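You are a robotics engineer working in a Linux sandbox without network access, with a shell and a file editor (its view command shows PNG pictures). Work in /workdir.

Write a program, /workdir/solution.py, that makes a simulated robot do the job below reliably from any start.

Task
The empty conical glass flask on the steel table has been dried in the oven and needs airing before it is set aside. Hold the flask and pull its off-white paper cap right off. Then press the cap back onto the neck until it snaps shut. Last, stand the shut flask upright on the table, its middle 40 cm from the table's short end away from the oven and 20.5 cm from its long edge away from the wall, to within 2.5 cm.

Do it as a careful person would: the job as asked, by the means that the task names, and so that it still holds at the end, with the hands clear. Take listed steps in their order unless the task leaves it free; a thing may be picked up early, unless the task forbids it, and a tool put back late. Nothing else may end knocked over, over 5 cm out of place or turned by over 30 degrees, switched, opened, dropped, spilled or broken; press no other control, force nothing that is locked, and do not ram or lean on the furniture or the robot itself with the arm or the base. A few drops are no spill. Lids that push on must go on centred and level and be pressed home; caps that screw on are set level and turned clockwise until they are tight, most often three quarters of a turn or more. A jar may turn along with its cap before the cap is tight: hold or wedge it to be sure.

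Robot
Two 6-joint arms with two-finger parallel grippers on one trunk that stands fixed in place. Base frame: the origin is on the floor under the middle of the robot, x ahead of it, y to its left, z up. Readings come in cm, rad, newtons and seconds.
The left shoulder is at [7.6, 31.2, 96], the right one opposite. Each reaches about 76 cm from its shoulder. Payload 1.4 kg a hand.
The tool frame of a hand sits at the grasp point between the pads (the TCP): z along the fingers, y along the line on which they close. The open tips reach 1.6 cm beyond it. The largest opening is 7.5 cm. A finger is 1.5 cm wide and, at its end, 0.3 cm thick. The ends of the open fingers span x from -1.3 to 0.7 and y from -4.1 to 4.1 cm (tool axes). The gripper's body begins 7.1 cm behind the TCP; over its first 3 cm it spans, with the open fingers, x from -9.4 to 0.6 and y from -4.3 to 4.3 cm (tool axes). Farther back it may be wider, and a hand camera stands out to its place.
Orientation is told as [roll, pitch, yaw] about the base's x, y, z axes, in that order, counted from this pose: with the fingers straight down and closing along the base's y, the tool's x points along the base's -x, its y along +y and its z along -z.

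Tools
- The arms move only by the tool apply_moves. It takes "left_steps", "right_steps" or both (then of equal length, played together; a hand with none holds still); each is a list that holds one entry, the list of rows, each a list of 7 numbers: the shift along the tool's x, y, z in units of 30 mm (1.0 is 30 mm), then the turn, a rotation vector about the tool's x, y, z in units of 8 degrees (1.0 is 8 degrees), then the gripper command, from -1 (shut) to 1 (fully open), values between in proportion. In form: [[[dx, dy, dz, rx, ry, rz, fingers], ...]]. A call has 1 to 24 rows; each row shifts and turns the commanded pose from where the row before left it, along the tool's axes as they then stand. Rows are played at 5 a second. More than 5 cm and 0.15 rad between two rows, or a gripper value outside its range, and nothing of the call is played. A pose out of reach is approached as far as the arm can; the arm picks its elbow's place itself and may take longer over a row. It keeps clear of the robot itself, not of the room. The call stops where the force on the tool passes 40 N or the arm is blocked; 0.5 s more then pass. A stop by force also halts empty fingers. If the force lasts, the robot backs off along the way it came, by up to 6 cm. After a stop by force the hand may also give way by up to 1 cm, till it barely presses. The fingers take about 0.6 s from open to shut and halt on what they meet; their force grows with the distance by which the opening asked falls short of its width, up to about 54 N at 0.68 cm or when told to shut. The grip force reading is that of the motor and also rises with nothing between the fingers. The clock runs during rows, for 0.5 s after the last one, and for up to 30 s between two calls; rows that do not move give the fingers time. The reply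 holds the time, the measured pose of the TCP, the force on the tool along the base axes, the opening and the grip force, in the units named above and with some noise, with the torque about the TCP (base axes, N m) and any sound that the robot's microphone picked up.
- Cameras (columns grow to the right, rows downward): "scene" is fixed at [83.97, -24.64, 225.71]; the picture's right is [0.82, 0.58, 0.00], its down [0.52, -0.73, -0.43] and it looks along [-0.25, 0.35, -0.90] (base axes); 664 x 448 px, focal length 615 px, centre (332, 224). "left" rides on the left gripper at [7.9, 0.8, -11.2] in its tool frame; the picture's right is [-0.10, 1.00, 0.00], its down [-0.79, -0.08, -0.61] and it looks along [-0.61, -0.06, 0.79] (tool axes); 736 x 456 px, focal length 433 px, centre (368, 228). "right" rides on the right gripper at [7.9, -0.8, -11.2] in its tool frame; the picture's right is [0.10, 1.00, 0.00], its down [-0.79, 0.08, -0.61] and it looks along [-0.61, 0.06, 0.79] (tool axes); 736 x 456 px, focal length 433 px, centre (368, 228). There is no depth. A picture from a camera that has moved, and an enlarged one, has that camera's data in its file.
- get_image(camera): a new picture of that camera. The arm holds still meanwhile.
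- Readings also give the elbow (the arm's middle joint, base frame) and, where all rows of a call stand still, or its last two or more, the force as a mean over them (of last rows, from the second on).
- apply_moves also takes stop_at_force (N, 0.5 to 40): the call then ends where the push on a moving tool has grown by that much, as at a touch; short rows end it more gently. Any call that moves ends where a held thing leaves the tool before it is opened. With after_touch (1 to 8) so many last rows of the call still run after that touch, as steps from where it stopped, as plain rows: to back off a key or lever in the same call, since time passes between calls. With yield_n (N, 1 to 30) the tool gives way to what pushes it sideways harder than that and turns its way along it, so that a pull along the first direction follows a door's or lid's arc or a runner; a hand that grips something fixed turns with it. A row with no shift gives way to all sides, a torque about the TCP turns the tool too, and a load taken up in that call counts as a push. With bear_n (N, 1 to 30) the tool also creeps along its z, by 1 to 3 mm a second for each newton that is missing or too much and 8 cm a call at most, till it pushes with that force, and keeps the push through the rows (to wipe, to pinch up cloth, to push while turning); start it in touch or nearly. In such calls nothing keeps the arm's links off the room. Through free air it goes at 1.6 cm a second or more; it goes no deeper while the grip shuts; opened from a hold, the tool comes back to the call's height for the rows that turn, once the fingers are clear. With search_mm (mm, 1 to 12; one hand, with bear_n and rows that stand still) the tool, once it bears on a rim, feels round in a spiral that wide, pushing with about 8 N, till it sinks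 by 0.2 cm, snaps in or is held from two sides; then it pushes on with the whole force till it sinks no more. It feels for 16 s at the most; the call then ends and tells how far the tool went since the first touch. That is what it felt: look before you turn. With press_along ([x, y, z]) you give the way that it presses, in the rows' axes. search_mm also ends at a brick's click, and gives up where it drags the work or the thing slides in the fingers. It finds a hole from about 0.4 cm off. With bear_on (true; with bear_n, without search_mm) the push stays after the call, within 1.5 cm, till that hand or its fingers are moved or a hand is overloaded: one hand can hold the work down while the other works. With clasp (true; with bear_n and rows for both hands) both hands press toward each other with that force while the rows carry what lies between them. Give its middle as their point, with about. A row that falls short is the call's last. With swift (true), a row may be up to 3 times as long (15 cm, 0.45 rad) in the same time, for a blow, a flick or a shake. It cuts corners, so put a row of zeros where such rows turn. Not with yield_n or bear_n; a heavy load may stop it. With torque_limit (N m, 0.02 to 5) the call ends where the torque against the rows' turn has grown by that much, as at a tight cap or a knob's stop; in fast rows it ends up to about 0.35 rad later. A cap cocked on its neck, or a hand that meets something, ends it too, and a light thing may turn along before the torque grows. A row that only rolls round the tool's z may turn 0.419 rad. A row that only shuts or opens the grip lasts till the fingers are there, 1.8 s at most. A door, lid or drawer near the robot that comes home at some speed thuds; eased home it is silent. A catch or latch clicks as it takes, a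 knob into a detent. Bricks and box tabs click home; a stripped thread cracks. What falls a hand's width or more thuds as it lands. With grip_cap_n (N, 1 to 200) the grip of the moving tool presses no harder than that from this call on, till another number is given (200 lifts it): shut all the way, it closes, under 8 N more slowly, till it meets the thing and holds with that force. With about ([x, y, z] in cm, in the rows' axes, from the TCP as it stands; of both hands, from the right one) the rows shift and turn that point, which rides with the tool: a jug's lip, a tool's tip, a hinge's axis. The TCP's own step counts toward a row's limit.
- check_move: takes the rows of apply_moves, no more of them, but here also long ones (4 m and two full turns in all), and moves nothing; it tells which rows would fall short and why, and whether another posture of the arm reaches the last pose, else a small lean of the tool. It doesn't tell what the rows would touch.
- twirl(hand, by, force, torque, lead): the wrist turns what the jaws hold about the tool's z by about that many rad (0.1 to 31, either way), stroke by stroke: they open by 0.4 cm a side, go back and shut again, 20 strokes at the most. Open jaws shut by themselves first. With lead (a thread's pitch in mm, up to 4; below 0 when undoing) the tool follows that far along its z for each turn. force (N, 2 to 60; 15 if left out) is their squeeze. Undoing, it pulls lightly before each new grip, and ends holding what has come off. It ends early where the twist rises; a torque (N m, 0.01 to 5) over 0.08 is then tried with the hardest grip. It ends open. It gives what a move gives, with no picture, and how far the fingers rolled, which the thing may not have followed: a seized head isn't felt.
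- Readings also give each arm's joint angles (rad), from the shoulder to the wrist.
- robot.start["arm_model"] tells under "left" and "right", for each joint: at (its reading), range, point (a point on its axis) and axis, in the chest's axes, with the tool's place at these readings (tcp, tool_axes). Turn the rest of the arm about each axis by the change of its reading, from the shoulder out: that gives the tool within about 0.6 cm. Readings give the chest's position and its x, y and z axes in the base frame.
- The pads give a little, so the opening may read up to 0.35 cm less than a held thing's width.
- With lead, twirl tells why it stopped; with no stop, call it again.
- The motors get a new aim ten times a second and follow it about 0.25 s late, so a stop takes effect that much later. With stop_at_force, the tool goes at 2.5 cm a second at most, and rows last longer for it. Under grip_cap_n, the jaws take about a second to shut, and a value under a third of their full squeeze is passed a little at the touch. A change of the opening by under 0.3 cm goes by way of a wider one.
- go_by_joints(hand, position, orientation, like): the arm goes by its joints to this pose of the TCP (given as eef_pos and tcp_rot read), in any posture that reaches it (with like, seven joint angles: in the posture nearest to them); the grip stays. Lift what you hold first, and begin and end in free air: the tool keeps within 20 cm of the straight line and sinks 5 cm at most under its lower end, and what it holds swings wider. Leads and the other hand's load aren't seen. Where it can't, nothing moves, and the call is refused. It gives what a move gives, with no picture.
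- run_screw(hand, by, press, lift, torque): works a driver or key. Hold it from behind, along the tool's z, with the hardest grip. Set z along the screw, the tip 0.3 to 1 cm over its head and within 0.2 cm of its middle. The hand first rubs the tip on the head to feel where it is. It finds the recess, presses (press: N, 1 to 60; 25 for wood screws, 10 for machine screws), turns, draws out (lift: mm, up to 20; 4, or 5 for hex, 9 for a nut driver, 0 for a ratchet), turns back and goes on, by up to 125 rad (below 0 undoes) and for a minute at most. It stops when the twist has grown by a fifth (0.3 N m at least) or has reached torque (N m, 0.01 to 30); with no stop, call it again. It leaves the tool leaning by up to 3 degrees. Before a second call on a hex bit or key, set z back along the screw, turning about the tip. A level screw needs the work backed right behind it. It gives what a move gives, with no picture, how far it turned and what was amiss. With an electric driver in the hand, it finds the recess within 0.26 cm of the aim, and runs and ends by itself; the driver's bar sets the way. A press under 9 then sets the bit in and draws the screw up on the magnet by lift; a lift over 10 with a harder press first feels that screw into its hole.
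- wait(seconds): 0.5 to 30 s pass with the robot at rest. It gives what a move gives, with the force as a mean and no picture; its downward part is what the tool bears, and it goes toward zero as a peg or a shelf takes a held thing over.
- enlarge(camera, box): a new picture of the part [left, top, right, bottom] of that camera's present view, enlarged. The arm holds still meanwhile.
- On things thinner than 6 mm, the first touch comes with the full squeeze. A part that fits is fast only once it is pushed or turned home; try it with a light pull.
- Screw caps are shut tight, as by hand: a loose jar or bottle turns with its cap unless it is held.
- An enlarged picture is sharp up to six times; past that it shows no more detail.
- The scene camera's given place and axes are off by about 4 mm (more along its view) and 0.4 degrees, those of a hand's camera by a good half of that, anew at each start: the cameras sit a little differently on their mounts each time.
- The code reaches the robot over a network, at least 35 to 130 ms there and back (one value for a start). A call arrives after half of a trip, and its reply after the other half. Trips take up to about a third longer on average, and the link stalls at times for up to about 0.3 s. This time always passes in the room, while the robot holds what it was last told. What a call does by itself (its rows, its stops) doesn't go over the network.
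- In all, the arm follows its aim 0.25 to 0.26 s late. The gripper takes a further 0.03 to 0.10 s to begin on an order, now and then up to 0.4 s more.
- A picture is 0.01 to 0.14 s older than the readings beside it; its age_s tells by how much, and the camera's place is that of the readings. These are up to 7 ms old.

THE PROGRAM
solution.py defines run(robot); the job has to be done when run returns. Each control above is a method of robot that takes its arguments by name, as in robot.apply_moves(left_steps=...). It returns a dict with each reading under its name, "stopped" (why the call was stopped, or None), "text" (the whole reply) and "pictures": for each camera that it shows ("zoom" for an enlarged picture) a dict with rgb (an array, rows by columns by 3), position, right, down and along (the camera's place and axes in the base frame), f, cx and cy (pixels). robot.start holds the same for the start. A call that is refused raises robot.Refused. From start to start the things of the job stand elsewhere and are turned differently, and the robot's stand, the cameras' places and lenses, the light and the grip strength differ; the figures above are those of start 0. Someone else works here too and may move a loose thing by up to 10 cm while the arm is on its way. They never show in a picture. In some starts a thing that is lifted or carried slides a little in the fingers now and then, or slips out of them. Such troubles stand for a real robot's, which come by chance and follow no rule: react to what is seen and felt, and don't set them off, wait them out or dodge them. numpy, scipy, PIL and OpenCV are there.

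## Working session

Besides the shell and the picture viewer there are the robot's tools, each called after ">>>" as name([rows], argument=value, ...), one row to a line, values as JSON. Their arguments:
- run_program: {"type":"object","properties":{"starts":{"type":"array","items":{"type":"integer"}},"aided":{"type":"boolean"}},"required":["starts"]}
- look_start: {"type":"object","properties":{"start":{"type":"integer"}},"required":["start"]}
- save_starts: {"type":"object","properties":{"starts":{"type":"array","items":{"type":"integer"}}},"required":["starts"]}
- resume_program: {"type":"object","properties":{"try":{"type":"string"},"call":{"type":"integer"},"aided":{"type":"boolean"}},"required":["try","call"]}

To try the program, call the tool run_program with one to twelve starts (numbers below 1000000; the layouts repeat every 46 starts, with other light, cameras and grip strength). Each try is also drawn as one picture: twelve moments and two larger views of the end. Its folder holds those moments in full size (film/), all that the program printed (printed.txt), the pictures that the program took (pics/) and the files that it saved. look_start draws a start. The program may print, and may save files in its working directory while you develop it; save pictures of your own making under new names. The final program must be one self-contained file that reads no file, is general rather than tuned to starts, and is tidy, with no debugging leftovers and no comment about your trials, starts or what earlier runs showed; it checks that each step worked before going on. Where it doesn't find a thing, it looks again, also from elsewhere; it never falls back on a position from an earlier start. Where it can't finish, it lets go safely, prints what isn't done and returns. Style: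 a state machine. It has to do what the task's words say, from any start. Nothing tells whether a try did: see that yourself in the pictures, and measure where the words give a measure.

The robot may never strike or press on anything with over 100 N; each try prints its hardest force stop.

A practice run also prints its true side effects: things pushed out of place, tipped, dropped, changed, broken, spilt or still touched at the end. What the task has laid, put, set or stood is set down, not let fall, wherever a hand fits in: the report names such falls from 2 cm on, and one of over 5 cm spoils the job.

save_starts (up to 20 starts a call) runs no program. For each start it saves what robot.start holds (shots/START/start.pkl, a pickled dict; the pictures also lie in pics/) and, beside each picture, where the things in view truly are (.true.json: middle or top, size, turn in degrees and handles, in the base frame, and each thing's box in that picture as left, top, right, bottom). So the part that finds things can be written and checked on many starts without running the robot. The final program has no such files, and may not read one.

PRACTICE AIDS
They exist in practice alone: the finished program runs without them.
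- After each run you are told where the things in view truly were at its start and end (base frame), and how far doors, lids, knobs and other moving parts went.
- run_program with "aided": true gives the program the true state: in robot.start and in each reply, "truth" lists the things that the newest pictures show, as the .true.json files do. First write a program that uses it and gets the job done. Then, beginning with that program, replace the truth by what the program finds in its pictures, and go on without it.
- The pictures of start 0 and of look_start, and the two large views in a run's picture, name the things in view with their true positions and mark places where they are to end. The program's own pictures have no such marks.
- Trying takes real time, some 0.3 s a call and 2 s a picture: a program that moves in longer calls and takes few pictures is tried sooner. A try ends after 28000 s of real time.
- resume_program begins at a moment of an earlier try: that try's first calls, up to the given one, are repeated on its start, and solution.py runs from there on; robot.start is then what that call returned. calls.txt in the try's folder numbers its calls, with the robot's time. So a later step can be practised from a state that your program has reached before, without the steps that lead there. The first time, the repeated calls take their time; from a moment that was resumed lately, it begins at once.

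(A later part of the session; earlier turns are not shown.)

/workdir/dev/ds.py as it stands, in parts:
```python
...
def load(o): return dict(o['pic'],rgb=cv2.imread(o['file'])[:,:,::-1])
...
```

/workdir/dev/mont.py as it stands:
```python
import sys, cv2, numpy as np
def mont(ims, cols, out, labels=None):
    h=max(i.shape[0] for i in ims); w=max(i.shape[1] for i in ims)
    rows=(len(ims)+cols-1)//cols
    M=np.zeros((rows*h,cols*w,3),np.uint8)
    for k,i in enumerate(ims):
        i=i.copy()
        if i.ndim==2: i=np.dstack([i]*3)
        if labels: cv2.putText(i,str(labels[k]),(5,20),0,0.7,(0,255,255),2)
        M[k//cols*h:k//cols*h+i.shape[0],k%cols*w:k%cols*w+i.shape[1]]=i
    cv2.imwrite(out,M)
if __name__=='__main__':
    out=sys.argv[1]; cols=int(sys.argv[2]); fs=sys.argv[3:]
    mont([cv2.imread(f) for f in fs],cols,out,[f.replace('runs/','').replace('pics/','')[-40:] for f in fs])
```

```bash
cd /workdir && cat dev/p5_job.py
```

```text
# ---------------------------------------------------------------- moving and looking

class Trouble(Exception):
    """A step has not worked out."""


class Body:
    """The robot's moves and senses."""

    def __init__(self, robot):
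        self.robot = robot
        self.arms = [Arm(robot.start, side) for side in SIDES]
        self.cap_shut = True

    def play(self, rows, **options):
        """Play rows for some arms, and listen for the cap. Tells whether they all ran."""
        for first in range(0, max(map(len, rows.values())), 24):
            steps = {arm.side + "_steps": [part[first:first + 24]] for arm, part in rows.items()}
            reply = self.robot.apply_moves(**steps, **options)
            heard = str(reply.get("heard"))
            if "pop" in heard or "snap" in heard:
                self.cap_shut = heard.rfind("snap") > heard.rfind("pop")
            for arm in self.arms:
                arm.read(reply)
            if reply["stopped"] or "heard" in reply or any("reach" in key for key in reply): print("   !", reply["t"], reply["stopped"], heard, [k for k in reply if "reach" in k])  #DBG
            for arm in rows:
                if reply["stopped"] or any(key.startswith(arm.side + " hand out of reach") for key in reply):
                    arm.command = arm.pose
            if reply["stopped"]:
                return False
        return True

    def move(self, paths, step=3.0, push=None):
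        """Lead arms through poses, so many cm a row. With a push (N), they are in touch with something."""
        legs = {arm: list(zip([arm.pose, *path], path)) for arm, path in paths.items()}
        lengths = [[max(norm(b[0] - a[0]), 25 * norm(rotvec(b[1] @ a[1].T))) for a, b in part] for part in legs.values()]
        counts = np.max(lengths, axis=0) // step + 1
        rows = {}
        for arm, part in legs.items():
            poses = [between(*leg, (k + 1) / count) for leg, count in zip(part, counts) for k in range(int(count))]
            rows[arm] = arm.rows(poses, None if push is None else [push] * len(poses))
        ran = self.play(rows)
        if ran and push is None:
            for arm in paths:
                arm.learn_lead()
        return ran

    def reach(self, arm, pose, step=3.0, within=0.5):
        """Go to a pose through free air, and come to rest this near to it if the joints allow."""
        for _ in range(4):
            if not self.move({arm: [pose]}, step):
                raise Trouble(f"the {arm.side} hand was stopped")
            if norm(arm.pose[0] - pose[0]) < within:
                return
        if norm(arm.pose[0] - pose[0]) > 1.0:
            raise Trouble(f"the {arm.side} hand did not get to its place")

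    def lean(self, arm, pose, force):
        """Hold a pose and push downward with this force, or upward if it is below zero."""
        return self.move({arm: [pose, pose]}, 0.5, -force * UP)

    def fingers(self, arm, value, force=30):
        arm.fingers = value
        self.play({arm: [[0, 0, 0, 0, 0, 0, value]]}, grip_cap_n=force)

    def scene(self):
        view = View(self.robot.get_image(camera="scene")["pictures"]["scene"])
        hide_arms(view, self.arms)
        return view

    def hand_view(self, arm, tool=None):
        return View(self.robot.get_image(camera=arm.side)["pictures"][arm.side], tool)


# ---------------------------------------------------------------- the job

class Job:
    """A state machine: each state is a method that checks its own work and gives the next state."""

    ENTRY_TILT = 0.25
    ENTRY_SHIFTS = ((0, 0), (-0.5, 0.3), (0.5, 0.3), (0, -0.5), (0, 0.7), (-1.0, 0), (1.0, 0))

    def __init__(self, robot):
        self.body = Body(robot)
        self.table = self.planner = self.work = self.carry = None
        self.flask = None  # its foot, as the scene camera tells it
        self.holder = self.foot = self.grip = None  # the arm that has the flask, and its foot as that arm tells it
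        self.anchor = None
        self.seat = self.band = None  # the pulling hand's pose with the cap home, and the band in that hand's axes
        self.aired = False
        self.visits = Counter()

    def run(self):
        state = self.unfold
        while state is not None:
            self.visits[state.__name__] += 1
            print("STATE", state.__name__)  #DBG
            try:
                state = state()
            except (Trouble, self.body.robot.Refused) as trouble:
                print(f"Trouble in {state.__name__}: {trouble}")
                self.visits["troubles"] += 1
                state = self.recover if self.visits["troubles"] < 12 else self.report

    # ---- finding out what is next

    def unfold(self):
        """Raise both hands over the table's height and bring them to rest, out of the scene camera's way."""
        self.body.move({arm: [(np.maximum(arm.pose[0], [-np.inf, -np.inf, TABLE_HEIGHT + 9]), arm.pose[1]), rest_pose(arm)]
                        for arm in self.body.arms})
        return self.survey

    def survey(self):
        view = self.body.scene()
        self.table = self.table or find_table(view)
        self.flask = self.table and find_cap(view, self.table)
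        if self.flask is None:
            return self.search
        self.planner = Planner(self.body.arms, self.table, find_obstacles(view, self.table, self.flask))
        print("flask", self.flask, self.table.place(self.flask))  #DBG
        return self.decide

    def search(self):
        """Draw the arms farther aside and look again."""
        if self.visits["search"] > 4:
            print("The flask was not found.")
            return self.report
        self.body.move({arm: [rest_pose(arm, 8.0 * (self.visits["search"] % 2))] for arm in self.body.arms})
        return self.survey

    def decide(self):
        if self.visits["decide"] > 16:
            return self.report
        if self.aired and self.body.cap_shut:
            if self.miss() < min(1.0 + 0.25 * self.visits["set_down"], 2.0):
                return self.report
            self.carry = self.planner.carry(self.flask, self.table.point(GOAL))
        else:
            self.work = self.planner.work(self.flask)
            spot = self.planner.work_place(self.flask) if self.work.strain > 3.5 else self.flask
            print("work", self.work.strain, self.work.holder.side, np.degrees([self.work.hold.heading, self.work.pull.heading, self.work.hold.dip]), spot)  #DBG
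            if self.work.strain < self.planner.work(spot).strain + 1.5 + 5 * self.visits["set_down"]:
                return self.hold_flask if self.work.strain < HOPELESS else self.report
            self.carry = self.planner.carry(self.flask, spot)
        if self.carry is None:
            print("No hand can carry the flask from where it stands.")
            return self.report
        return self.pick_up

    def miss(self):
        return norm(self.table.place(self.flask) - GOAL)

    def close_in(self, arm, foot, grip):
        """Bring an open hand round the flask, aiming anew by its camera at each halt.
        Gives the flask's foot and the grip as that arm's readings tell them."""
        for halt, leeway in enumerate((4.5, 3.5, 3.0)):
            self.body.reach(arm, approach(arm, foot, grip)[halt], (3.0, 1.5, 1.2)[halt], (1.0, 0.4, 0.25)[halt])
            expected, axis = foot + BAND_HEIGHT * UP, turn(level(grip.heading) * grip.roll) @ UP
            view = self.body.hand_view(arm)
            band = find_band(view, expected, axis, leeway)
            if band is None:
                raise Trouble("the flask is not where it was seen")
            fitted, axis, evidence = fit_outline(view, band, axis)
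            print("  look", arm.side, halt, "band", band - expected, "fit", fitted - band, "roll %.1f ev %.2f" % (np.degrees(swing(UP, axis) @ level(grip.heading)), evidence))  #DBG
            trust = (0.3, 0.5, 0.0)[halt]
            if evidence > 0.3 and view.shows(view.project(foot + 4.0 * UP)):
                band, trust = fitted, (0.6, 0.9, 0.6)[halt]
                grip = grip._replace(roll=np.clip(swing(UP, axis) @ level(grip.heading), -0.16, 0.16))
            print("      trust", trust)  #DBG
            sight = unit(band - view.place)
            foot = foot + (band - expected) - (1 - trust) * sight * ((band - expected) @ sight)
        self.body.reach(arm, grip_pose(foot, grip, 4.0), 1.0, 0.3)
        self.body.reach(arm, grip_pose(foot, grip), 1.0, 0.15)
        return foot, grip

    def take(self, arm, grip):
        self.foot, self.grip = self.close_in(arm, self.flask, grip)
        self.body.fingers(arm, -1, 28)
        print("  took", arm.side, arm.opening, self.foot, np.degrees(self.grip.roll))  #DBG
        if not 4.75 < arm.opening < 7.0:
            raise Trouble("the fingers did not close on the flask's cone")
        self.holder = arm

    # ---- carrying the flask

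    def pick_up(self):
        self.take(self.carry.arm, self.carry.grip)
        return self.carry_over

    def carry_over(self):
        arm, lead, width = self.holder, self.holder.sag, self.holder.opening
        target = self.carry.target + (self.foot - self.flask)
        path = carry_path(self.foot, self.grip, target, self.carry.heading, self.carry.bow)
        poses = [grip_pose(*step, rise=CARRY_LIFT) for step in path]
        print("  carry", self.carry.strain, target, np.degrees([self.grip.heading, self.carry.heading, self.grip.dip]), self.carry.bow)  #DBG
        self.body.reach(arm, poses[0], 0.6, 0.4)
        if not self.body.move({arm: poses[1:]}, 1.3) or arm.opening < width - 1.2:
            raise Trouble("the flask slipped")
        self.body.reach(arm, poses[-1], 0.6, 0.4)
        print("  carried", arm.opening, arm.pose[0], arm.q, arm.sag - lead)  #DBG
        (self.foot, self.grip), arm.sag = path[-1], lead
        return self.set_down

    def set_down(self):
        """Lower the flask till the table stops it."""
        arm, pose = self.holder, grip_pose(self.foot, self.grip)
        for force in (0.0, 1.5, 3.0, 4.5, 6.0):
            before = arm.pose[0][2]
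            self.body.lean(arm, pose, force)
            print("  down", force, arm.pose[0] - pose[0], arm.force[2])  #DBG
            if force > 2 and before - arm.pose[0][2] < 0.2:
                break
        return self.let_go

    def let_go(self):
        self.withdraw(self.holder)
        self.holder = None
        return self.survey

    def withdraw(self, arm):
        """Ease off, open the fingers, back out and go to rest."""
        if arm.fingers < 1:
            self.body.lean(arm, arm.pose, 0.0)
            self.body.fingers(arm, 1)
        place, axes = arm.pose
        back = -unit(axes[:, 2] * [1, 1, 0])
        bend = np.arctan2(-back[1], -back[0]) - straight_heading(arm, place)
        clear = place + 12.0 * (turn(-0.4 * bend * UP) @ back)
        clear[2] = max(place[2] + 2, TABLE_HEIGHT + 14)
        if norm(place - rest_pose(arm)[0]) > 10:
            self.body.move({arm: [(place + 5.5 * back + 0.5 * UP, axes), (clear, turn(-0.4 * bend * UP) @ axes)]}, 1.4)
        self.body.move({arm: [rest_pose(arm)]})

    # ---- taking the cap off and putting it back

    def hold_flask(self):
        """Grip the cone and press the flask onto the table."""
        self.take(self.work.holder, self.work.hold)
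        pose = self.holder.pose
        for force in (3.0, 8.0):
            self.body.lean(self.holder, pose, force)
            if self.holder.pose[0][2] < pose[0][2] - 1.2:
                raise Trouble("the flask does not bear the hand")
        return self.grip_cap

    def grip_cap(self):
        arm = self.work.puller
        foot, grip = self.close_in(arm, self.flask, self.work.pull)
        self.body.fingers(arm, -1, 40)
        print("  cap", arm.opening, foot, np.degrees(grip.roll), arm.pose[0] - grip_pose(foot, grip)[0], arm.q)  #DBG
        if not self.has_cap():
            raise Trouble("the fingers did not close on the cap")
        self.body.lean(arm, arm.pose, 0.0)
        self.seat, self.anchor = arm.pose, self.holder.pose[0]
        self.band = self.band_in_hand(self.seat[1].T @ (foot + BAND_HEIGHT * UP - self.seat[0]))
        print("  band in hand", self.band)  #DBG
        if self.band is None:
            raise Trouble("the cap is not seen between the fingers")
        return self.press_cap if self.aired else self.pull_cap

    def has_cap(self):
        return self.work is not None and self.work.puller.fingers < 0 and abs(self.work.puller.opening - 4.6) < 0.7

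    def band_in_hand(self, expected):
        arm = self.work.puller
        return find_band(self.body.hand_view(arm, arm.pose), expected, self.seat[1].T @ UP, 2.5)

    def cap_lift(self):
        return self.work.puller.pose[0][2] - self.seat[0][2]

    def cap_pose(self, lift, ahead=0.0, aside=0.0, tilt=0.0):
        """The hand's pose that puts the cap's mouth so far from its seat, with its top leaning toward the robot."""
        place, axes = self.seat
        forward, way = unit(axes[:, 2] * FLAT), -inward(self.work.puller)
        mouth = (CAP_MOUTH - self.work.pull.height) * UP + self.work.pull.short * forward
        roll = turn(axes[:, 2] * tilt * way)
        shift = lift * UP + ahead * forward + aside * way * np.cross(UP, forward)
        return place + (self.holder.pose[0] - self.anchor) * FLAT + mouth + shift - roll @ mouth, roll @ axes

    def slide_cap(self, way, arrived, limit):
        """Work the cap up or down the neck in short steps; where it sticks, rock it and push harder, up to a limit (N)."""
        force = 0.0
        for _ in range(30):
            if not self.has_cap():
                raise Trouble("the cap slipped out of the fingers")
            if arrived() or force > limit:
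                break
            lift, rock = self.cap_lift(), float(force > 2)
            path = [self.cap_pose(lift + way * step, 0.25 * rock * sway, 0.0, 0.04 * rock * sway)
                    for step, sway in ((0.4, 1), (0.7, -1), (1.0, 0))]
            self.body.move({self.work.puller: path}, 0.8, way * force * UP)
            print("  slide", way, force, "%.2f" % self.cap_lift())  #DBG
            force = 0.0 if way * (self.cap_lift() - lift) > 0.4 else force + 1.5
        return arrived()

    def pull_cap(self):
        """Pull the cap till it pops and on till it is clear of the neck, and let the flask air."""
        if not self.slide_cap(1, lambda: self.cap_lift() > 4.7, 10.0) or self.body.cap_shut:
            raise Trouble("the cap did not come off")
        self.body.reach(self.work.puller, self.cap_pose(CLEAR_LIFT + 2.5, ahead=-1.0), 0.8)
        self.body.robot.wait(seconds=2.0)
        self.aired = True
        self.probe("aired")  #DBG
        return self.enter_cap

    def enter_cap(self):
        """Hook the tilted cap's low rim over the lip, wiggle it across till it nests, and level it."""
        arm, tilt, attempt = self.work.puller, self.ENTRY_TILT, self.visits["enter_cap"] - 1
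        if attempt >= 2 * len(self.ENTRY_SHIFTS):
            return self.lay_cap_down
        ahead, aside = self.ENTRY_SHIFTS[attempt % len(self.ENTRY_SHIFTS)]
        self.body.reach(arm, self.cap_pose(CLEAR_LIFT - 0.4, ahead), 0.8, 0.25)
        print("  band", self.band_in_hand(self.band))  #DBG
        self.probe("hover")  #DBG
        self.body.reach(arm, self.cap_pose(CLEAR_LIFT - 0.5, ahead, aside - 0.9, tilt), 0.8, 0.25)
        rows = np.arange(24)
        lifts = np.interp(rows, (0, 3, 12, 18, 23), (5.0, 4.0, 3.7, 3.0, 2.8))
        wiggles = 0.45 * np.sin((rows - 7) * np.pi / 4) * np.interp(rows, (6, 7, 17, 23), (0, 1, 1, 0.4))
        slides = np.interp(rows, (0, 3, 14, 23), (-0.9, -0.8, 0.6, 0.7))
        path = [self.cap_pose(*place, tilt) for place in zip(lifts, ahead + wiggles, aside + slides)]
        self.body.play({arm: arm.rows(path, np.outer(np.interp(rows, (12, 18), (0, -0.8)), UP))})
        print("  nest %.2f" % self.cap_lift())  #DBG
        path = [self.cap_pose(2.8 - 0.6 * share, ahead + 0.27 * np.sin(3 * np.pi * share), aside + 0.7 - 0.4 * share,
                              tilt * (1 - share)) for share in np.linspace(0, 1, 12)]
        self.body.play({arm: arm.rows(path, [-0.8 * UP] * len(path))})
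        self.probe("level")  #DBG
        if not self.slide_cap(-1, lambda: self.cap_lift() < 2.5, 1.5):
            return self.lift_again
        self.seat = (self.seat[0] + (arm.pose[0] - self.cap_pose(0.0)[0]) * FLAT, self.seat[1])
        return self.press_cap

    def lift_again(self):
        if not self.slide_cap(1, lambda: self.cap_lift() > 4.7, 10.0):
            raise Trouble("the cap is stuck on the neck")
        return self.enter_cap

    def press_cap(self):
        """Press the cap down till it snaps."""
        snapped = self.slide_cap(-1, lambda: self.body.cap_shut, 12.0)
        self.probe("pressed")  #DBG
        return self.release_cap if snapped else self.lift_again

    def release_cap(self):
        """Let go of the cap; if it stays shut, carry the flask on with the hand that has it."""
        self.withdraw(self.work.puller)
        if not self.body.cap_shut:
            return self.grip_cap if self.visits["grip_cap"] < 6 else self.let_go
        self.body.lean(self.holder, self.holder.pose, 0.0)
        self.carry = self.planner.carry(self.flask, self.table.point(GOAL), (self.holder, self.grip))
        return self.carry_over if self.carry and self.carry.strain < 4 else self.let_go

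    # ---- when things go wrong

    def recover(self):
        if self.has_cap() and self.work.puller is not self.holder and self.aired and not self.body.cap_shut:
            return self.lift_again
        for arm in sorted(self.body.arms, key=lambda arm: arm is self.holder):
            self.withdraw(arm)
        self.holder = None
        return self.survey

    def lay_cap_down(self):
        return self.report

    def report(self):
        undone = [what for what, done in (
            ("the cap has not been pulled off", self.aired),
            ("the cap is not snapped shut", self.body.cap_shut),
            ("the flask does not stand at its place", self.flask is not None and self.miss() < 2.5)) if not done]
        print("Not done: " + "; ".join(undone) + "." if undone else
              f"Done: the flask is aired, shut and {self.miss():.1f} cm from its place.")

    def probe(self, tag):  #DBG
        if "truth" not in self.body.robot.start: print("  ", tag, "read", self.work.puller.pose[0] - self.seat[0]); return  #DBG
        T = {t["name"]: t for t in self.body.robot.get_image(camera=self.work.puller.side)["truth"]}  #DBG
        F, C = T.get("conical flask"), T.get("paper cover")  #DBG
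        if F and C: print("  ", tag, "true", np.array(C["centre"]) - F["centre"] - [0, 0, 5.6], C["tilt"], F["tilt"], "read", self.work.puller.pose[0] - self.seat[0], F["centre"])  #DBG


def run(robot):
    np.set_printoptions(precision=2, suppress=True, linewidth=200)  #DBG
    Job(robot).run()
```

```bash
cd /workdir && ls; ls runs 2>/dev/null | tail -40; cat dev/sm.sh; cat dev/logw.py; cat dev/x4.py; cat dev/lg.py
```

```text
dev
pics
runs
shots
solution.py
start0
009_start41
010_start37
011_start37
012_start37
013_start37
013_start40
013_start7
015_start10
015_start37
015_start41
016_start0
016_start11
016_start37
016_start40
017_start11
017_start37
018_start11
018_start37
019_start11
019_start37
020_start0
020_start13
020_start22
020_start29
020_start3
020_start40
021_start1
021_start12
021_start14
021_start18
021_start24
021_start35
021_start38
021_start4
021_start5
021_start6
021_start8
021_start9
022_start0
022_start18
for d in runs/$1*; do echo "== $d"; grep -v '^$' $d/printed.txt | sed "s/[][(),']//g; s/  */ /g" | cut -c1-150 | grep -v -e ' look' -e trust -e 'STATE' -e '^ down' -e carried | awk '/^ slide/{printf "%s%s", ($3>0?"("$3")":""), $4" "; s=1; next} /^ ! [0-9.]* None/{printf "%s ", $4 $5; s=1; next} {if(s)print ""; s=0; print}'; done

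import pickle as _pk
class _Logged:
    def __init__(s,r): s._r=r; s.start=r.start; s.Refused=r.Refused; s.log=[('start',{},s._strip(r.start))]; s.pics=[]
    def _strip(s,rep):
        d={k:v for k,v in rep.items() if k!='pictures'}
        d['pictures']={c:{k:v for k,v in p.items() if k!='rgb'} for c,p in rep.get('pictures',{}).items()}
        return d
    def __getattr__(s,n):
        f=getattr(s._r,n)
        def g(**kw):
            rep=f(**kw); s.log.append((n,kw,s._strip(rep))); return rep
        return g
_run=run
def run(robot):
    L=_Logged(robot)
    try: _run(L)
    finally: _pk.dump(L.log,open('log.pkl','wb')); print('\n'*3000)

_rec=Job.recover
Job.recover=lambda self: _rec(self) if self.visits['troubles']<5 else None
Job.ENTRY_SHIFTS=Job.ENTRY_SHIFTS[:4]
import sys; sys.path.insert(0,'dev')
from ds import *
L,P=pics(sys.argv[1]); h=sys.argv[2]; o='left' if h=='right' else 'right'
for i in range(len(L))[int(sys.argv[3]):int(sys.argv[4]) if len(sys.argv)>4 else None]:
    n,kw,r=L[i]
    if 'left_opening' in r:
        print(i,r['t'],len(kw.get(h+'_steps',[[]])[0]),*r[h+'_eef_pos'],'q',*np.array(r[h+'_joint angles'])[[0,1,3,4,5,6]].round(2),'o',r[h+'_opening'],'F',*r[h+'_force'],'|',*r[o+'_eef_pos'],r[o+'_opening'],r.get('heard',''),r.get('stopped') or '')
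    else:
        c=thing(r,'paper cover'); f=thing(r,'conical flask'); print(i,n,c and (c['centre'],c['tilt']),f and (f['centre'],f['tilt']))
```

```bash
cd /workdir && sh dev/sm.sh 021_start18; sh dev/sm.sh 021_start35; sh dev/sm.sh 021_start1/; ls runs/021_start18
```

```text
== runs/021_start18
flask 55.43 7.35 90. 14. 31.29
work 2.655474907165 right 92. -80. 17.19 55.43 7.35 90. 
 took right 5.72 54.52 6.92 90.9 1.0094955408152737
 cap 4.55 55.71 6.82 89.57 -0.48506834363455764 -0.07 -0.1 -0.05 0.15 0.56 1.54 -0.28 0.33 -0.23
pop 
 band in hand 1.74 0.16 0.09
0.38 (1.5)1.65 2.03 (1.5)2.82 3.18 (1.5)4.56 5.44 
 aired true -0.1 0.5 8. 1 0 read -0.08 0.75 7.91 54.9 7.1 97.1
 band 1.79 0.21 0.09
 hover true 0. 0.1 5.6 0 0 read -0.01 0.07 5.43 54.9 7.1 97.1
 nest 3.28
 level true 0.1 -0.1 2.2 0 0 read 0.3 -0.09 2.05 55.1 6.9 97.1
1.44 0.86 0.11 -0.13 snap (1.5)-0.25 
 pressed true 0. 0. 0. 0 0 read 0.12 -0.25 -0.25 55.1 6.9 97.1
 carry 1.6390067155520227 65.23 -19.12 90.9 92. 34.66 17.19 0
 ! 78.5 stopped in row 10 right hand: the held thing left the tool; the commanded pose is now the measured one None 
Trouble in carry_over: the flask slipped
flask 58.18 2.6 90. 19.3 29.88
 took right 5.53 57.45 2.31 91.17 2.5379031653524833
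 carry 0.6560206519634407 65.42 -18.97 91.17 44. 22.66 20.05 0
flask 66.08 -18.25 90. 39.65 20.77
Done: the flask is aired shut and 0.4 cm from its place.
== runs/021_start35
flask 43.12 20.72 90. 13.77 28.02
work 1.3976538636051474 left -76. 100. 17.19 43.12 20.72 90. 
 took left 5.71 44.04 19.97 89.57 -0.5465399743375217
pop 
 cap 4.52 43.3 19.79 89.52 4.673385959678322 -0.29 0.14 -0.01 0.69 0.79 1.19 -0.25 0.51 -0.05
 band in hand None
Trouble in grip_cap: the cap is not seen between the fingers
snap 
flask 42.98 20.7 90. 13.63 28. 
work 1.3809212055569071 left -76. 100. 17.19 42.98 20.7 90. 
 took left 5.62 43.88 19.93 89.58 -0.3793771598207254
pop 
 cap 4.53 43.46 19.8 89.52 4.6416418878407075 -0.36 0.13 -0.03 0.69 0.8 1.19 -0.24 0.5 -0.05
snap 
 band in hand None
Trouble in grip_cap: the cap is not seen between the fingers
flask 42.74 20.62 90. 13.39 27.92
work 1.3520464088824786 left -76. 100. 17.19 42.74 20.62 90. 
 took left 5.69 43.58 19.92 89.59 -0.42421868962626746
 cap 4.48 43.14 19.67 89.5 4.573627234071416 -0.23 -0.03 -0.14 0.69 0.78 1.22 -0.26 0.5 -0.06
 band in hand 1.38 -0.34 0.94
0.17 pop (1.5)0.85 1.05 (1.5)1.82 1.92 (1.5)2.81 2.93 (1.5)3.95 4.53 5.20 
 aired true 0.1 -0.7 8.4 1 0 read 0.22 -0.87 8.54 43.0 20.4 97.1
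 band 1.42 -0.35 0.79
 hover true 0.2 -0.1 5.5 0 0 read -0.01 -0.08 5.44 43.0 20.4 97.1
 nest 3.41
 level true 0. 0.1 2. 3 0 read -0.01 0.07 2.01 43.0 20.4 97.1
1.09 0.64 0.24 0.19 (1.5)0.00 snap (3.0)-0.08 
 pressed true 0. 0. 0. 0 0 read -0.19 0.03 -0.08 42.9 20.4 97.1
 carry 1.8197460214287924 70.18 12.5 89.59 -76. -26.85 17.19 6
Trouble in carry_over: the flask slipped
flask 65.75 14.34 90. 36.4 21.64
 took left 6.05 66.88 13.73 88.16 1.3110926923018065
 carry 0.6591672973440151 70.48 12.59 88.16 -14.68 -14.85 20.05 0
flask 69.12 12.7 90. 39.77 20. 
Done: the flask is aired shut and 0.6 cm from its place.
== runs/021_start1/calls.txt
== runs/021_start1/film
== runs/021_start1/film.png
== runs/021_start1/log.pkl
== runs/021_start1/pics
== runs/021_start1/printed.txt
== runs/021_start1/solution.py
calls.txt
film
film.png
log.pkl
pics
printed.txt
solution.pygrep: runs/021_start1/calls.txt/printed.txt: Not a directory
grep: runs/021_start1/film/printed.txt: No such file or directory
grep: runs/021_start1/film.png/printed.txt: Not a directory
grep: runs/021_start1/log.pkl/printed.txt: Not a directory
grep: runs/021_start1/pics/printed.txt: No such file or directory
grep: runs/021_start1/printed.txt/printed.txt: Not a directory
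grep: runs/021_start1/solution.py/printed.txt: Not a directory
```

```bash
cd /workdir && grep -h ' look' runs/02[01]*/printed.txt | sed "s/[][(),']//g; s/  */ /g" | awk '$3==0{print sqrt($5*$5+$6*$6), $7}' | sort -n | tail -15; grep -h '^work' runs/02[01]*/printed.txt | cut -c1-140 | head -40; cat dev/lay.py | head -30
```

```text
2.25843 -1.96
2.28862 -1.04
2.35053 1.87
2.35748 -0.79
2.45459 -2.37
2.50505 0.3
2.52982 0.38
2.57979 -1.03
2.59083 -1.99
2.68604 -2.02
2.75409 -1.02
3.00188 0.33
3.0469 0.33
3.31445 -0.48
4.01241 -0.34
work 2.3593859425204937 left [-84.    88.    17.19] [54.46 10.61 90.  ]
work 6.416439908618633 left [-84.    84.    17.19] [55.75  0.   90.  ]
work 2.87188097945723 left [-92.    84.    17.19] [55.81 -0.06 90.  ]
work inf left [-72.    72.    17.19] [51.25  9.   90.  ]
work 1.4723723508659572 left [-88.    88.    17.19] [51.4   9.15 90.  ]
work inf left [-72.    72.    17.19] [58.  6. 90.]
work 5.62167395726099 left [-84.    84.    17.19] [58.  6. 90.]
work 3.1815627457550884 right [ 96.   -80.    17.19] [54.52  3.41 90.  ]
work 3.9818785373945746 left [-92.    80.    17.19] [52.  3. 90.]
work 1.5896136790370758 right [ 96.   -80.    17.19] [52.01  3.17 90.  ]
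work 19.469479533136617 left [-76.    72.    17.19] [51.  9. 90.]
work 1.2636791531575005 left [-88.    88.    17.19] [51.38  9.3  90.  ]
work 1.263407986270613 left [-88.    88.    17.19] [51.37  9.3  90.  ]
work 1.2635188417782834 left [-88.    88.    17.19] [51.38  9.3  90.  ]
work 1.2638425346344786 left [-88.    88.    17.19] [51.38  9.3  90.  ]
work 1.614638126816487 left [-92.    88.    17.19] [51.12  7.87 90.  ]
work 10.576754398770593 right [ 76.   -80.    17.19] [52.75 -6.   90.  ]
work 1.3061470628629315 right [ 92.   -84.    17.19] [52.85 -5.88 90.  ]
work 2.655474907165 right [ 92.   -80.    17.19] [55.43  7.35 90.  ]
work inf left [-72.    72.    17.19] [51.25 -6.   90.  ]
work 1.2169878270177463 right [ 92.   -88.    17.19] [51.21 -6.96 90.  ]
work 1.3976538636051474 left [-76.   100.    17.19] [43.12 20.72 90.  ]
work 1.3809212055569071 left [-76.   100.    17.19] [42.98 20.7  90.  ]
work 1.3520464088824786 left [-76.   100.    17.19] [42.74 20.62 90.  ]
work inf left [-72.    72.    17.19] [57.  6. 90.]
work 3.7687769456253473 left [-88.    84.    17.19] [57.  6. 90.]
work 4.470211582912489 left [-88.    84.    17.19] [51.25  3.   90.  ]
work 1.8062726603679136 left [-96.    84.    17.19] [51.26  3.04 90.  ]
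work 2.9629006814837786 right [ 96.   -80.    17.19] [54.3   2.36 90.  ]
work 3.7758798693599602 right [ 88.   -84.    17.19] [51.75 -3.   90.  ]
work 2.15892076986556 left [-96.    80.    17.19] [52.02 -3.13 90.  ]
work 2.0773066001170877 left [-88.    88.    17.19] [54.22  6.35 90.  ]
work 10265.462958639448 left [-72.    76.    17.19] [51.75  3.   90.  ]
work 1.5098804964483081 right [ 96.   -80.    17.19] [51.75  3.12 90.  ]
import json,pickle,numpy as np
for s in range(50):
    T={}
    for c in ('scene','left','right'):
        for t in json.load(open(f'shots/{s}/pics/000_{c}.true.json'))['things']: T[t['name']]=t
    d=pickle.load(open(f'shots/{s}/start.pkl','rb'))
    tb=T['prep table top']; a=np.radians(tb['yaw']); u=np.array([np.cos(a),np.sin(a)]); v=np.array([-u[1],u[0]])
    o=np.array(tb['top'][:2])-60*u-29.9*v
    f=np.array(T['conical flask']['centre'][:2])
    g=o+40*u+20.5*v
    b=T.get('sample box lid')
    print(s,tb['yaw'],'corner',o.round(1),tb['top'][2],'fl',f,'uv',np.round([(f-o)@u,(f-o)@v],1),'goal',g.round(1),'L',np.round(d['left_eef_pos']).astype(int),'R',np.round(d['right_eef_pos']).astype(int),T['conical flask']['size'][2], np.round([(b['centre'][:2]-o)@u,(b['centre'][:2]-o)@v]) if b else '')
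```

```bash
cd /workdir && python3 dev/lg.py 021_start35 left 0 | awk '{print}' | tail -48 | head -16 | cut -c1-220; echo; python3 dev/lg.py 021_start18 right 0 | grep -n -B4 -A5 'left the tool' | cut -c1-220; ls runs/021_start35/film runs/021_start35/pics | head -80
```

```text
126 get_image ([43.0, 20.5, 104.7], 3) ([43.0, 20.4, 97.1], 0)
127 163.9 0 43.38 20.69 96.92 q -0.14 0.24 1.92 0.67 0.32 -1.23 o 5.67 F 1.9 0.3 8.4 | 42.89 19.51 104.26 4.47  
128 165.2 0 43.38 20.69 96.92 q -0.14 0.24 1.92 0.67 0.32 -1.23 o 5.67 F 1.4 0.6 6.6 | 42.99 19.45 103.81 4.47  
129 166.4 0 43.38 20.69 96.92 q -0.14 0.24 1.92 0.67 0.32 -1.23 o 5.67 F 1.3 0.7 7.4 | 43.03 19.39 103.41 4.47  
130 167.6 0 43.38 20.69 96.92 q -0.14 0.24 1.92 0.67 0.32 -1.23 o 5.67 F 1.9 0.5 7.5 | 42.85 19.57 103.36 4.47  
131 168.9 0 43.38 20.69 96.92 q -0.14 0.24 1.92 0.67 0.32 -1.23 o 5.67 F 1.4 0.5 7.2 | 43.0 19.41 103.17 4.47  
132 170.7 0 43.38 20.69 96.92 q -0.14 0.24 1.92 0.67 0.32 -1.23 o 5.67 F 1.7 1.2 8.4 | 42.86 19.5 103.09 4.47 snap 
133 get_image ([42.9, 20.4, 102.7], 0) ([42.9, 20.4, 97.1], 0)
134 171.9 0 43.37 20.69 96.92 q -0.14 0.24 1.92 0.67 0.32 -1.23 o 5.67 F 0.9 1.3 7.5 | 42.89 19.47 103.17 4.47  
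135 172.9 0 43.37 20.69 96.92 q -0.14 0.24 1.92 0.67 0.32 -1.23 o 5.67 F 1.6 0.0 7.1 | 42.9 19.44 103.12 7.49  
136 175.7 0 43.37 20.68 96.92 q -0.14 0.24 1.92 0.67 0.32 -1.23 o 5.67 F 0.9 0.9 7.2 | 41.17 7.59 105.59 7.49  
137 179.2 0 43.36 20.68 96.92 q -0.14 0.24 1.92 0.67 0.32 -1.23 o 5.67 F 1.5 1.0 7.3 | 33.49 -31.33 110.94 7.49  
138 180.2 2 43.4 20.53 97.13 q -0.14 0.24 1.92 0.66 0.3 -1.22 o 5.67 F -1.2 0.6 -0.1 | 33.5 -31.33 110.94 7.49  
139 181.8 3 43.13 20.55 97.8 q -0.14 0.22 1.9 0.71 0.32 -1.22 o 5.67 F 0.0 1.4 -2.5 | 33.5 -31.33 110.95 7.49  
140 183.0 2 43.47 20.61 98.45 q -0.14 0.22 1.88 0.72 0.32 -1.23 o 5.67 F -1.4 -0.9 -3.9 | 33.5 -31.33 110.95 7.49  
141 188.5 24 67.43 15.09 98.59 q 0.14 0.66 1.42 -0.18 1.18 -0.13 o 4.01 F -10.5 2.0 -0.3 | 33.5 -31.35 110.97 7.49  

59-58 72.6 0 54.62 5.99 98.1 q 0.41 0.91 0.91 0.46 0.48 -0.63 o 5.68 F -0.4 -0.5 7.0 | 32.82 30.97 111.0 7.48  
60-59 73.7 2 54.61 6.02 98.44 q 0.41 0.91 0.91 0.45 0.47 -0.62 o 5.68 F 3.9 0.1 0.4 | 32.82 30.98 111.01 7.48  
61-60 75.2 3 54.51 6.12 99.28 q 0.42 0.92 0.85 0.52 0.48 -0.63 o 5.68 F -8.7 -3.7 -2.7 | 32.83 30.98 111.02 7.48  
62-61 76.0 1 54.43 6.01 99.52 q 0.41 0.91 0.84 0.54 0.48 -0.63 o 5.68 F -11.0 -3.8 -4.5 | 32.83 30.98 111.02 7.48  
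63:62 78.5 24 57.97 -2.74 100.38 q 0.27 0.65 1.33 0.09 0.64 -0.4 o 2.56 F -2.5 -0.9 -2.1 | 32.83 30.96 111.03 7.48  stopped in row 10 (right hand): the held thing left the tool; the commanded pose is now the measured one
64-63 79.6 0 58.07 -2.8 100.34 q 0.27 0.65 1.33 0.08 0.64 -0.4 o 0.01 F -0.4 0.2 2.2 | 33.21 30.9 110.59 7.48  
65-64 80.6 2 58.04 -2.67 100.48 q 0.27 0.65 1.33 0.07 0.64 -0.4 o 0.01 F -1.7 -0.3 0.1 | 33.21 30.9 110.59 7.48  
66-65 81.9 1 58.07 -2.6 100.66 q 0.27 0.65 1.33 0.06 0.63 -0.4 o 7.49 F -4.5 -0.7 -0.2 | 33.21 30.9 110.59 7.48  
67-66 84.5 10 51.19 -12.07 104.21 q 0.15 0.15 1.93 -0.14 0.79 -0.28 o 7.49 F 4.8 0.7 1.0 | 33.22 30.89 110.6 7.48  
68-67 87.0 10 33.17 -30.87 111.0 q -0.37 -0.45 1.87 0.99 0.86 -0.64 o 7.49 F -1.8 4.0 -4.2 | 33.22 30.89 110.6 7.48  
runs/021_start35/film:
00_0s.png
01_15s.png
02_35s.png
03_51s.png
04_69s.png
05_85s.png
06_105s.png
07_125s.png
08_147s.png
09_179s.png
10_209s.png
11_231s.png

runs/021_start35/pics:
000_left.json
000_left.png
000_right.json
000_right.png
000_scene.json
000_scene.png
002_scene.json
002_scene.png
004_left.json
004_left.png
007_left.json
007_left.png
009_left.json
009_left.png
020_right.json
020_right.png
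022_right.json
022_right.png
024_right.json
024_right.png
034_right.json
034_right.png
045_scene.json
045_scene.png
047_left.json
047_left.png
049_left.json
049_left.png
052_left.json
052_left.png
063_right.json
063_right.png
065_right.json
065_right.png
069_right.json
069_right.png
078_right.json
078_right.png
090_scene.json
090_scene.png
092_left.json
092_left.png
094_left.json
094_left.png
097_left.json
097_left.png
106_right.json
106_right.png
109_right.json
109_right.png
111_right.json
111_right.png
121_right.json
121_right.png
138_right.json
138_right.png
141_right.json
141_right.png
142_right.json
142_right.png
149_right.json
149_right.png
157_right.json
157_right.png
174_scene.json
```

```bash
cd /workdir && for d in runs/02[01]*; do echo -n "$d: "; grep -h '  band' $d/printed.txt | sed "s/[][(),']//g; s/  */ /g; s/band in hand/H/; s/band/|/" | tr '\n' ' '; echo; done; python3 - <<'E'
import pickle,glob
from collections import Counter
c=Counter()
for f in glob.glob('runs/02[01]*/log.pkl'):
    for n,kw,r in pickle.load(open(f,'rb')):
        if 'heard' in r: c[n,str(r['heard'])]+=1
print(c)
E
python3 dev/v.py 021_start35 0.6 2 034_right 078_right 121_right 138_right 2>&1 | tail -3; cat dev/v.py
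```

```text
runs/020_start0:  H 2. -0.03 0.48  | 1.96 -0.04 0.59 
runs/020_start13:  H 1.82 -0.06 0.27  | 1.76 -0.06 0.32 
runs/020_start22:  H 1.79 0.23 0.39  | 1.61 0.29 0.69 
runs/020_start29:  H 1.69 -0.03 0.2   | 1.69 -0.08 0.2   | 1.62 0.01 0.09 
runs/020_start3:  H 1.88 0.05 0.11  | 1.77 0.07 0.1  
runs/020_start40:  H 1.68 -0.19 0.07  | 1.64 -0.15 0.05 
runs/021_start1:  H 1.56 -0.24 0.63  | 1.41 -0.17 0.93 
runs/021_start12:  H 2.04 -0.05 0.05  | 1.97 -0.05 0.14  | 1.83 -0.08 0.2   | 1.82 -0.08 0.19  | 1.83 -0.07 0.19  | 1.88 -0.11 0.1   | 1.79 -0.08 0.22 
runs/021_start14:  H 1.7 0.11 0.43  | 1.78 0.11 0.36 
runs/021_start18:  H 1.74 0.16 0.09  | 1.79 0.21 0.09 
runs/021_start24:  H 2.03 0.24 -0.06  | 2.03 0.27 -0.1  
runs/021_start35:  H None  H None  H 1.38 -0.34 0.94  | 1.42 -0.35 0.79 
runs/021_start38:  H 1.9 0.28 0.42  | 1.86 0.3 0.63 
runs/021_start4:  H 1.64 -0.28 0.54  | 1.62 -0.24 0.68 
runs/021_start5:  H 1.51 0.1 1.09  | 1.37 0.11 1.33  | 1.07 0.08 1.5  
runs/021_start6:  H 1.9 0.05 0.1   | 1.86 0.11 0.23 
runs/021_start8:  H 2.02 0.38 -0.03  | 1.87 0.4 0.16 
runs/021_start9:  H 1.81 0.02 0.15  | 1.73 0.02 0.28 
Counter({('apply_moves', 'pop'): 22, ('apply_moves', 'snap'): 22})
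    fs=[f for k in sys.argv[4:] for f in sorted(glob.glob(P+'%03d_*.png'%int(k)))]
                                                                         ~~~^^^
ValueError: invalid literal for int() with base 10: '034_right'
import cv2,sys,glob
sys.path.insert(0,'dev')
from mont import mont
P=sorted(glob.glob('runs/%s*'%sys.argv[1]))[-1]+'/pics/'
sc=float(sys.argv[2]); cols=int(sys.argv[3])
fs=[f for k in sys.argv[4:] for f in sorted(glob.glob(P+'%03d_*.png'%int(k)))]
import json
ims=[]
for f in fs:
    i=cv2.imread(f)
    if json.load(open(f[:-3]+'json'))['position'][2]<180: i=i[::-1,::-1].copy()
    ims.append(cv2.resize(i,None,fx=sc,fy=sc,interpolation=cv2.INTER_AREA))
mont(ims,cols,'dev/m1.png',[f.split('/')[-1][:-4] for f in fs])
```

```bash
cd /workdir && python3 dev/v.py 021_start35 0.8 2 34 78 121 138
```

```text
(no output)
```

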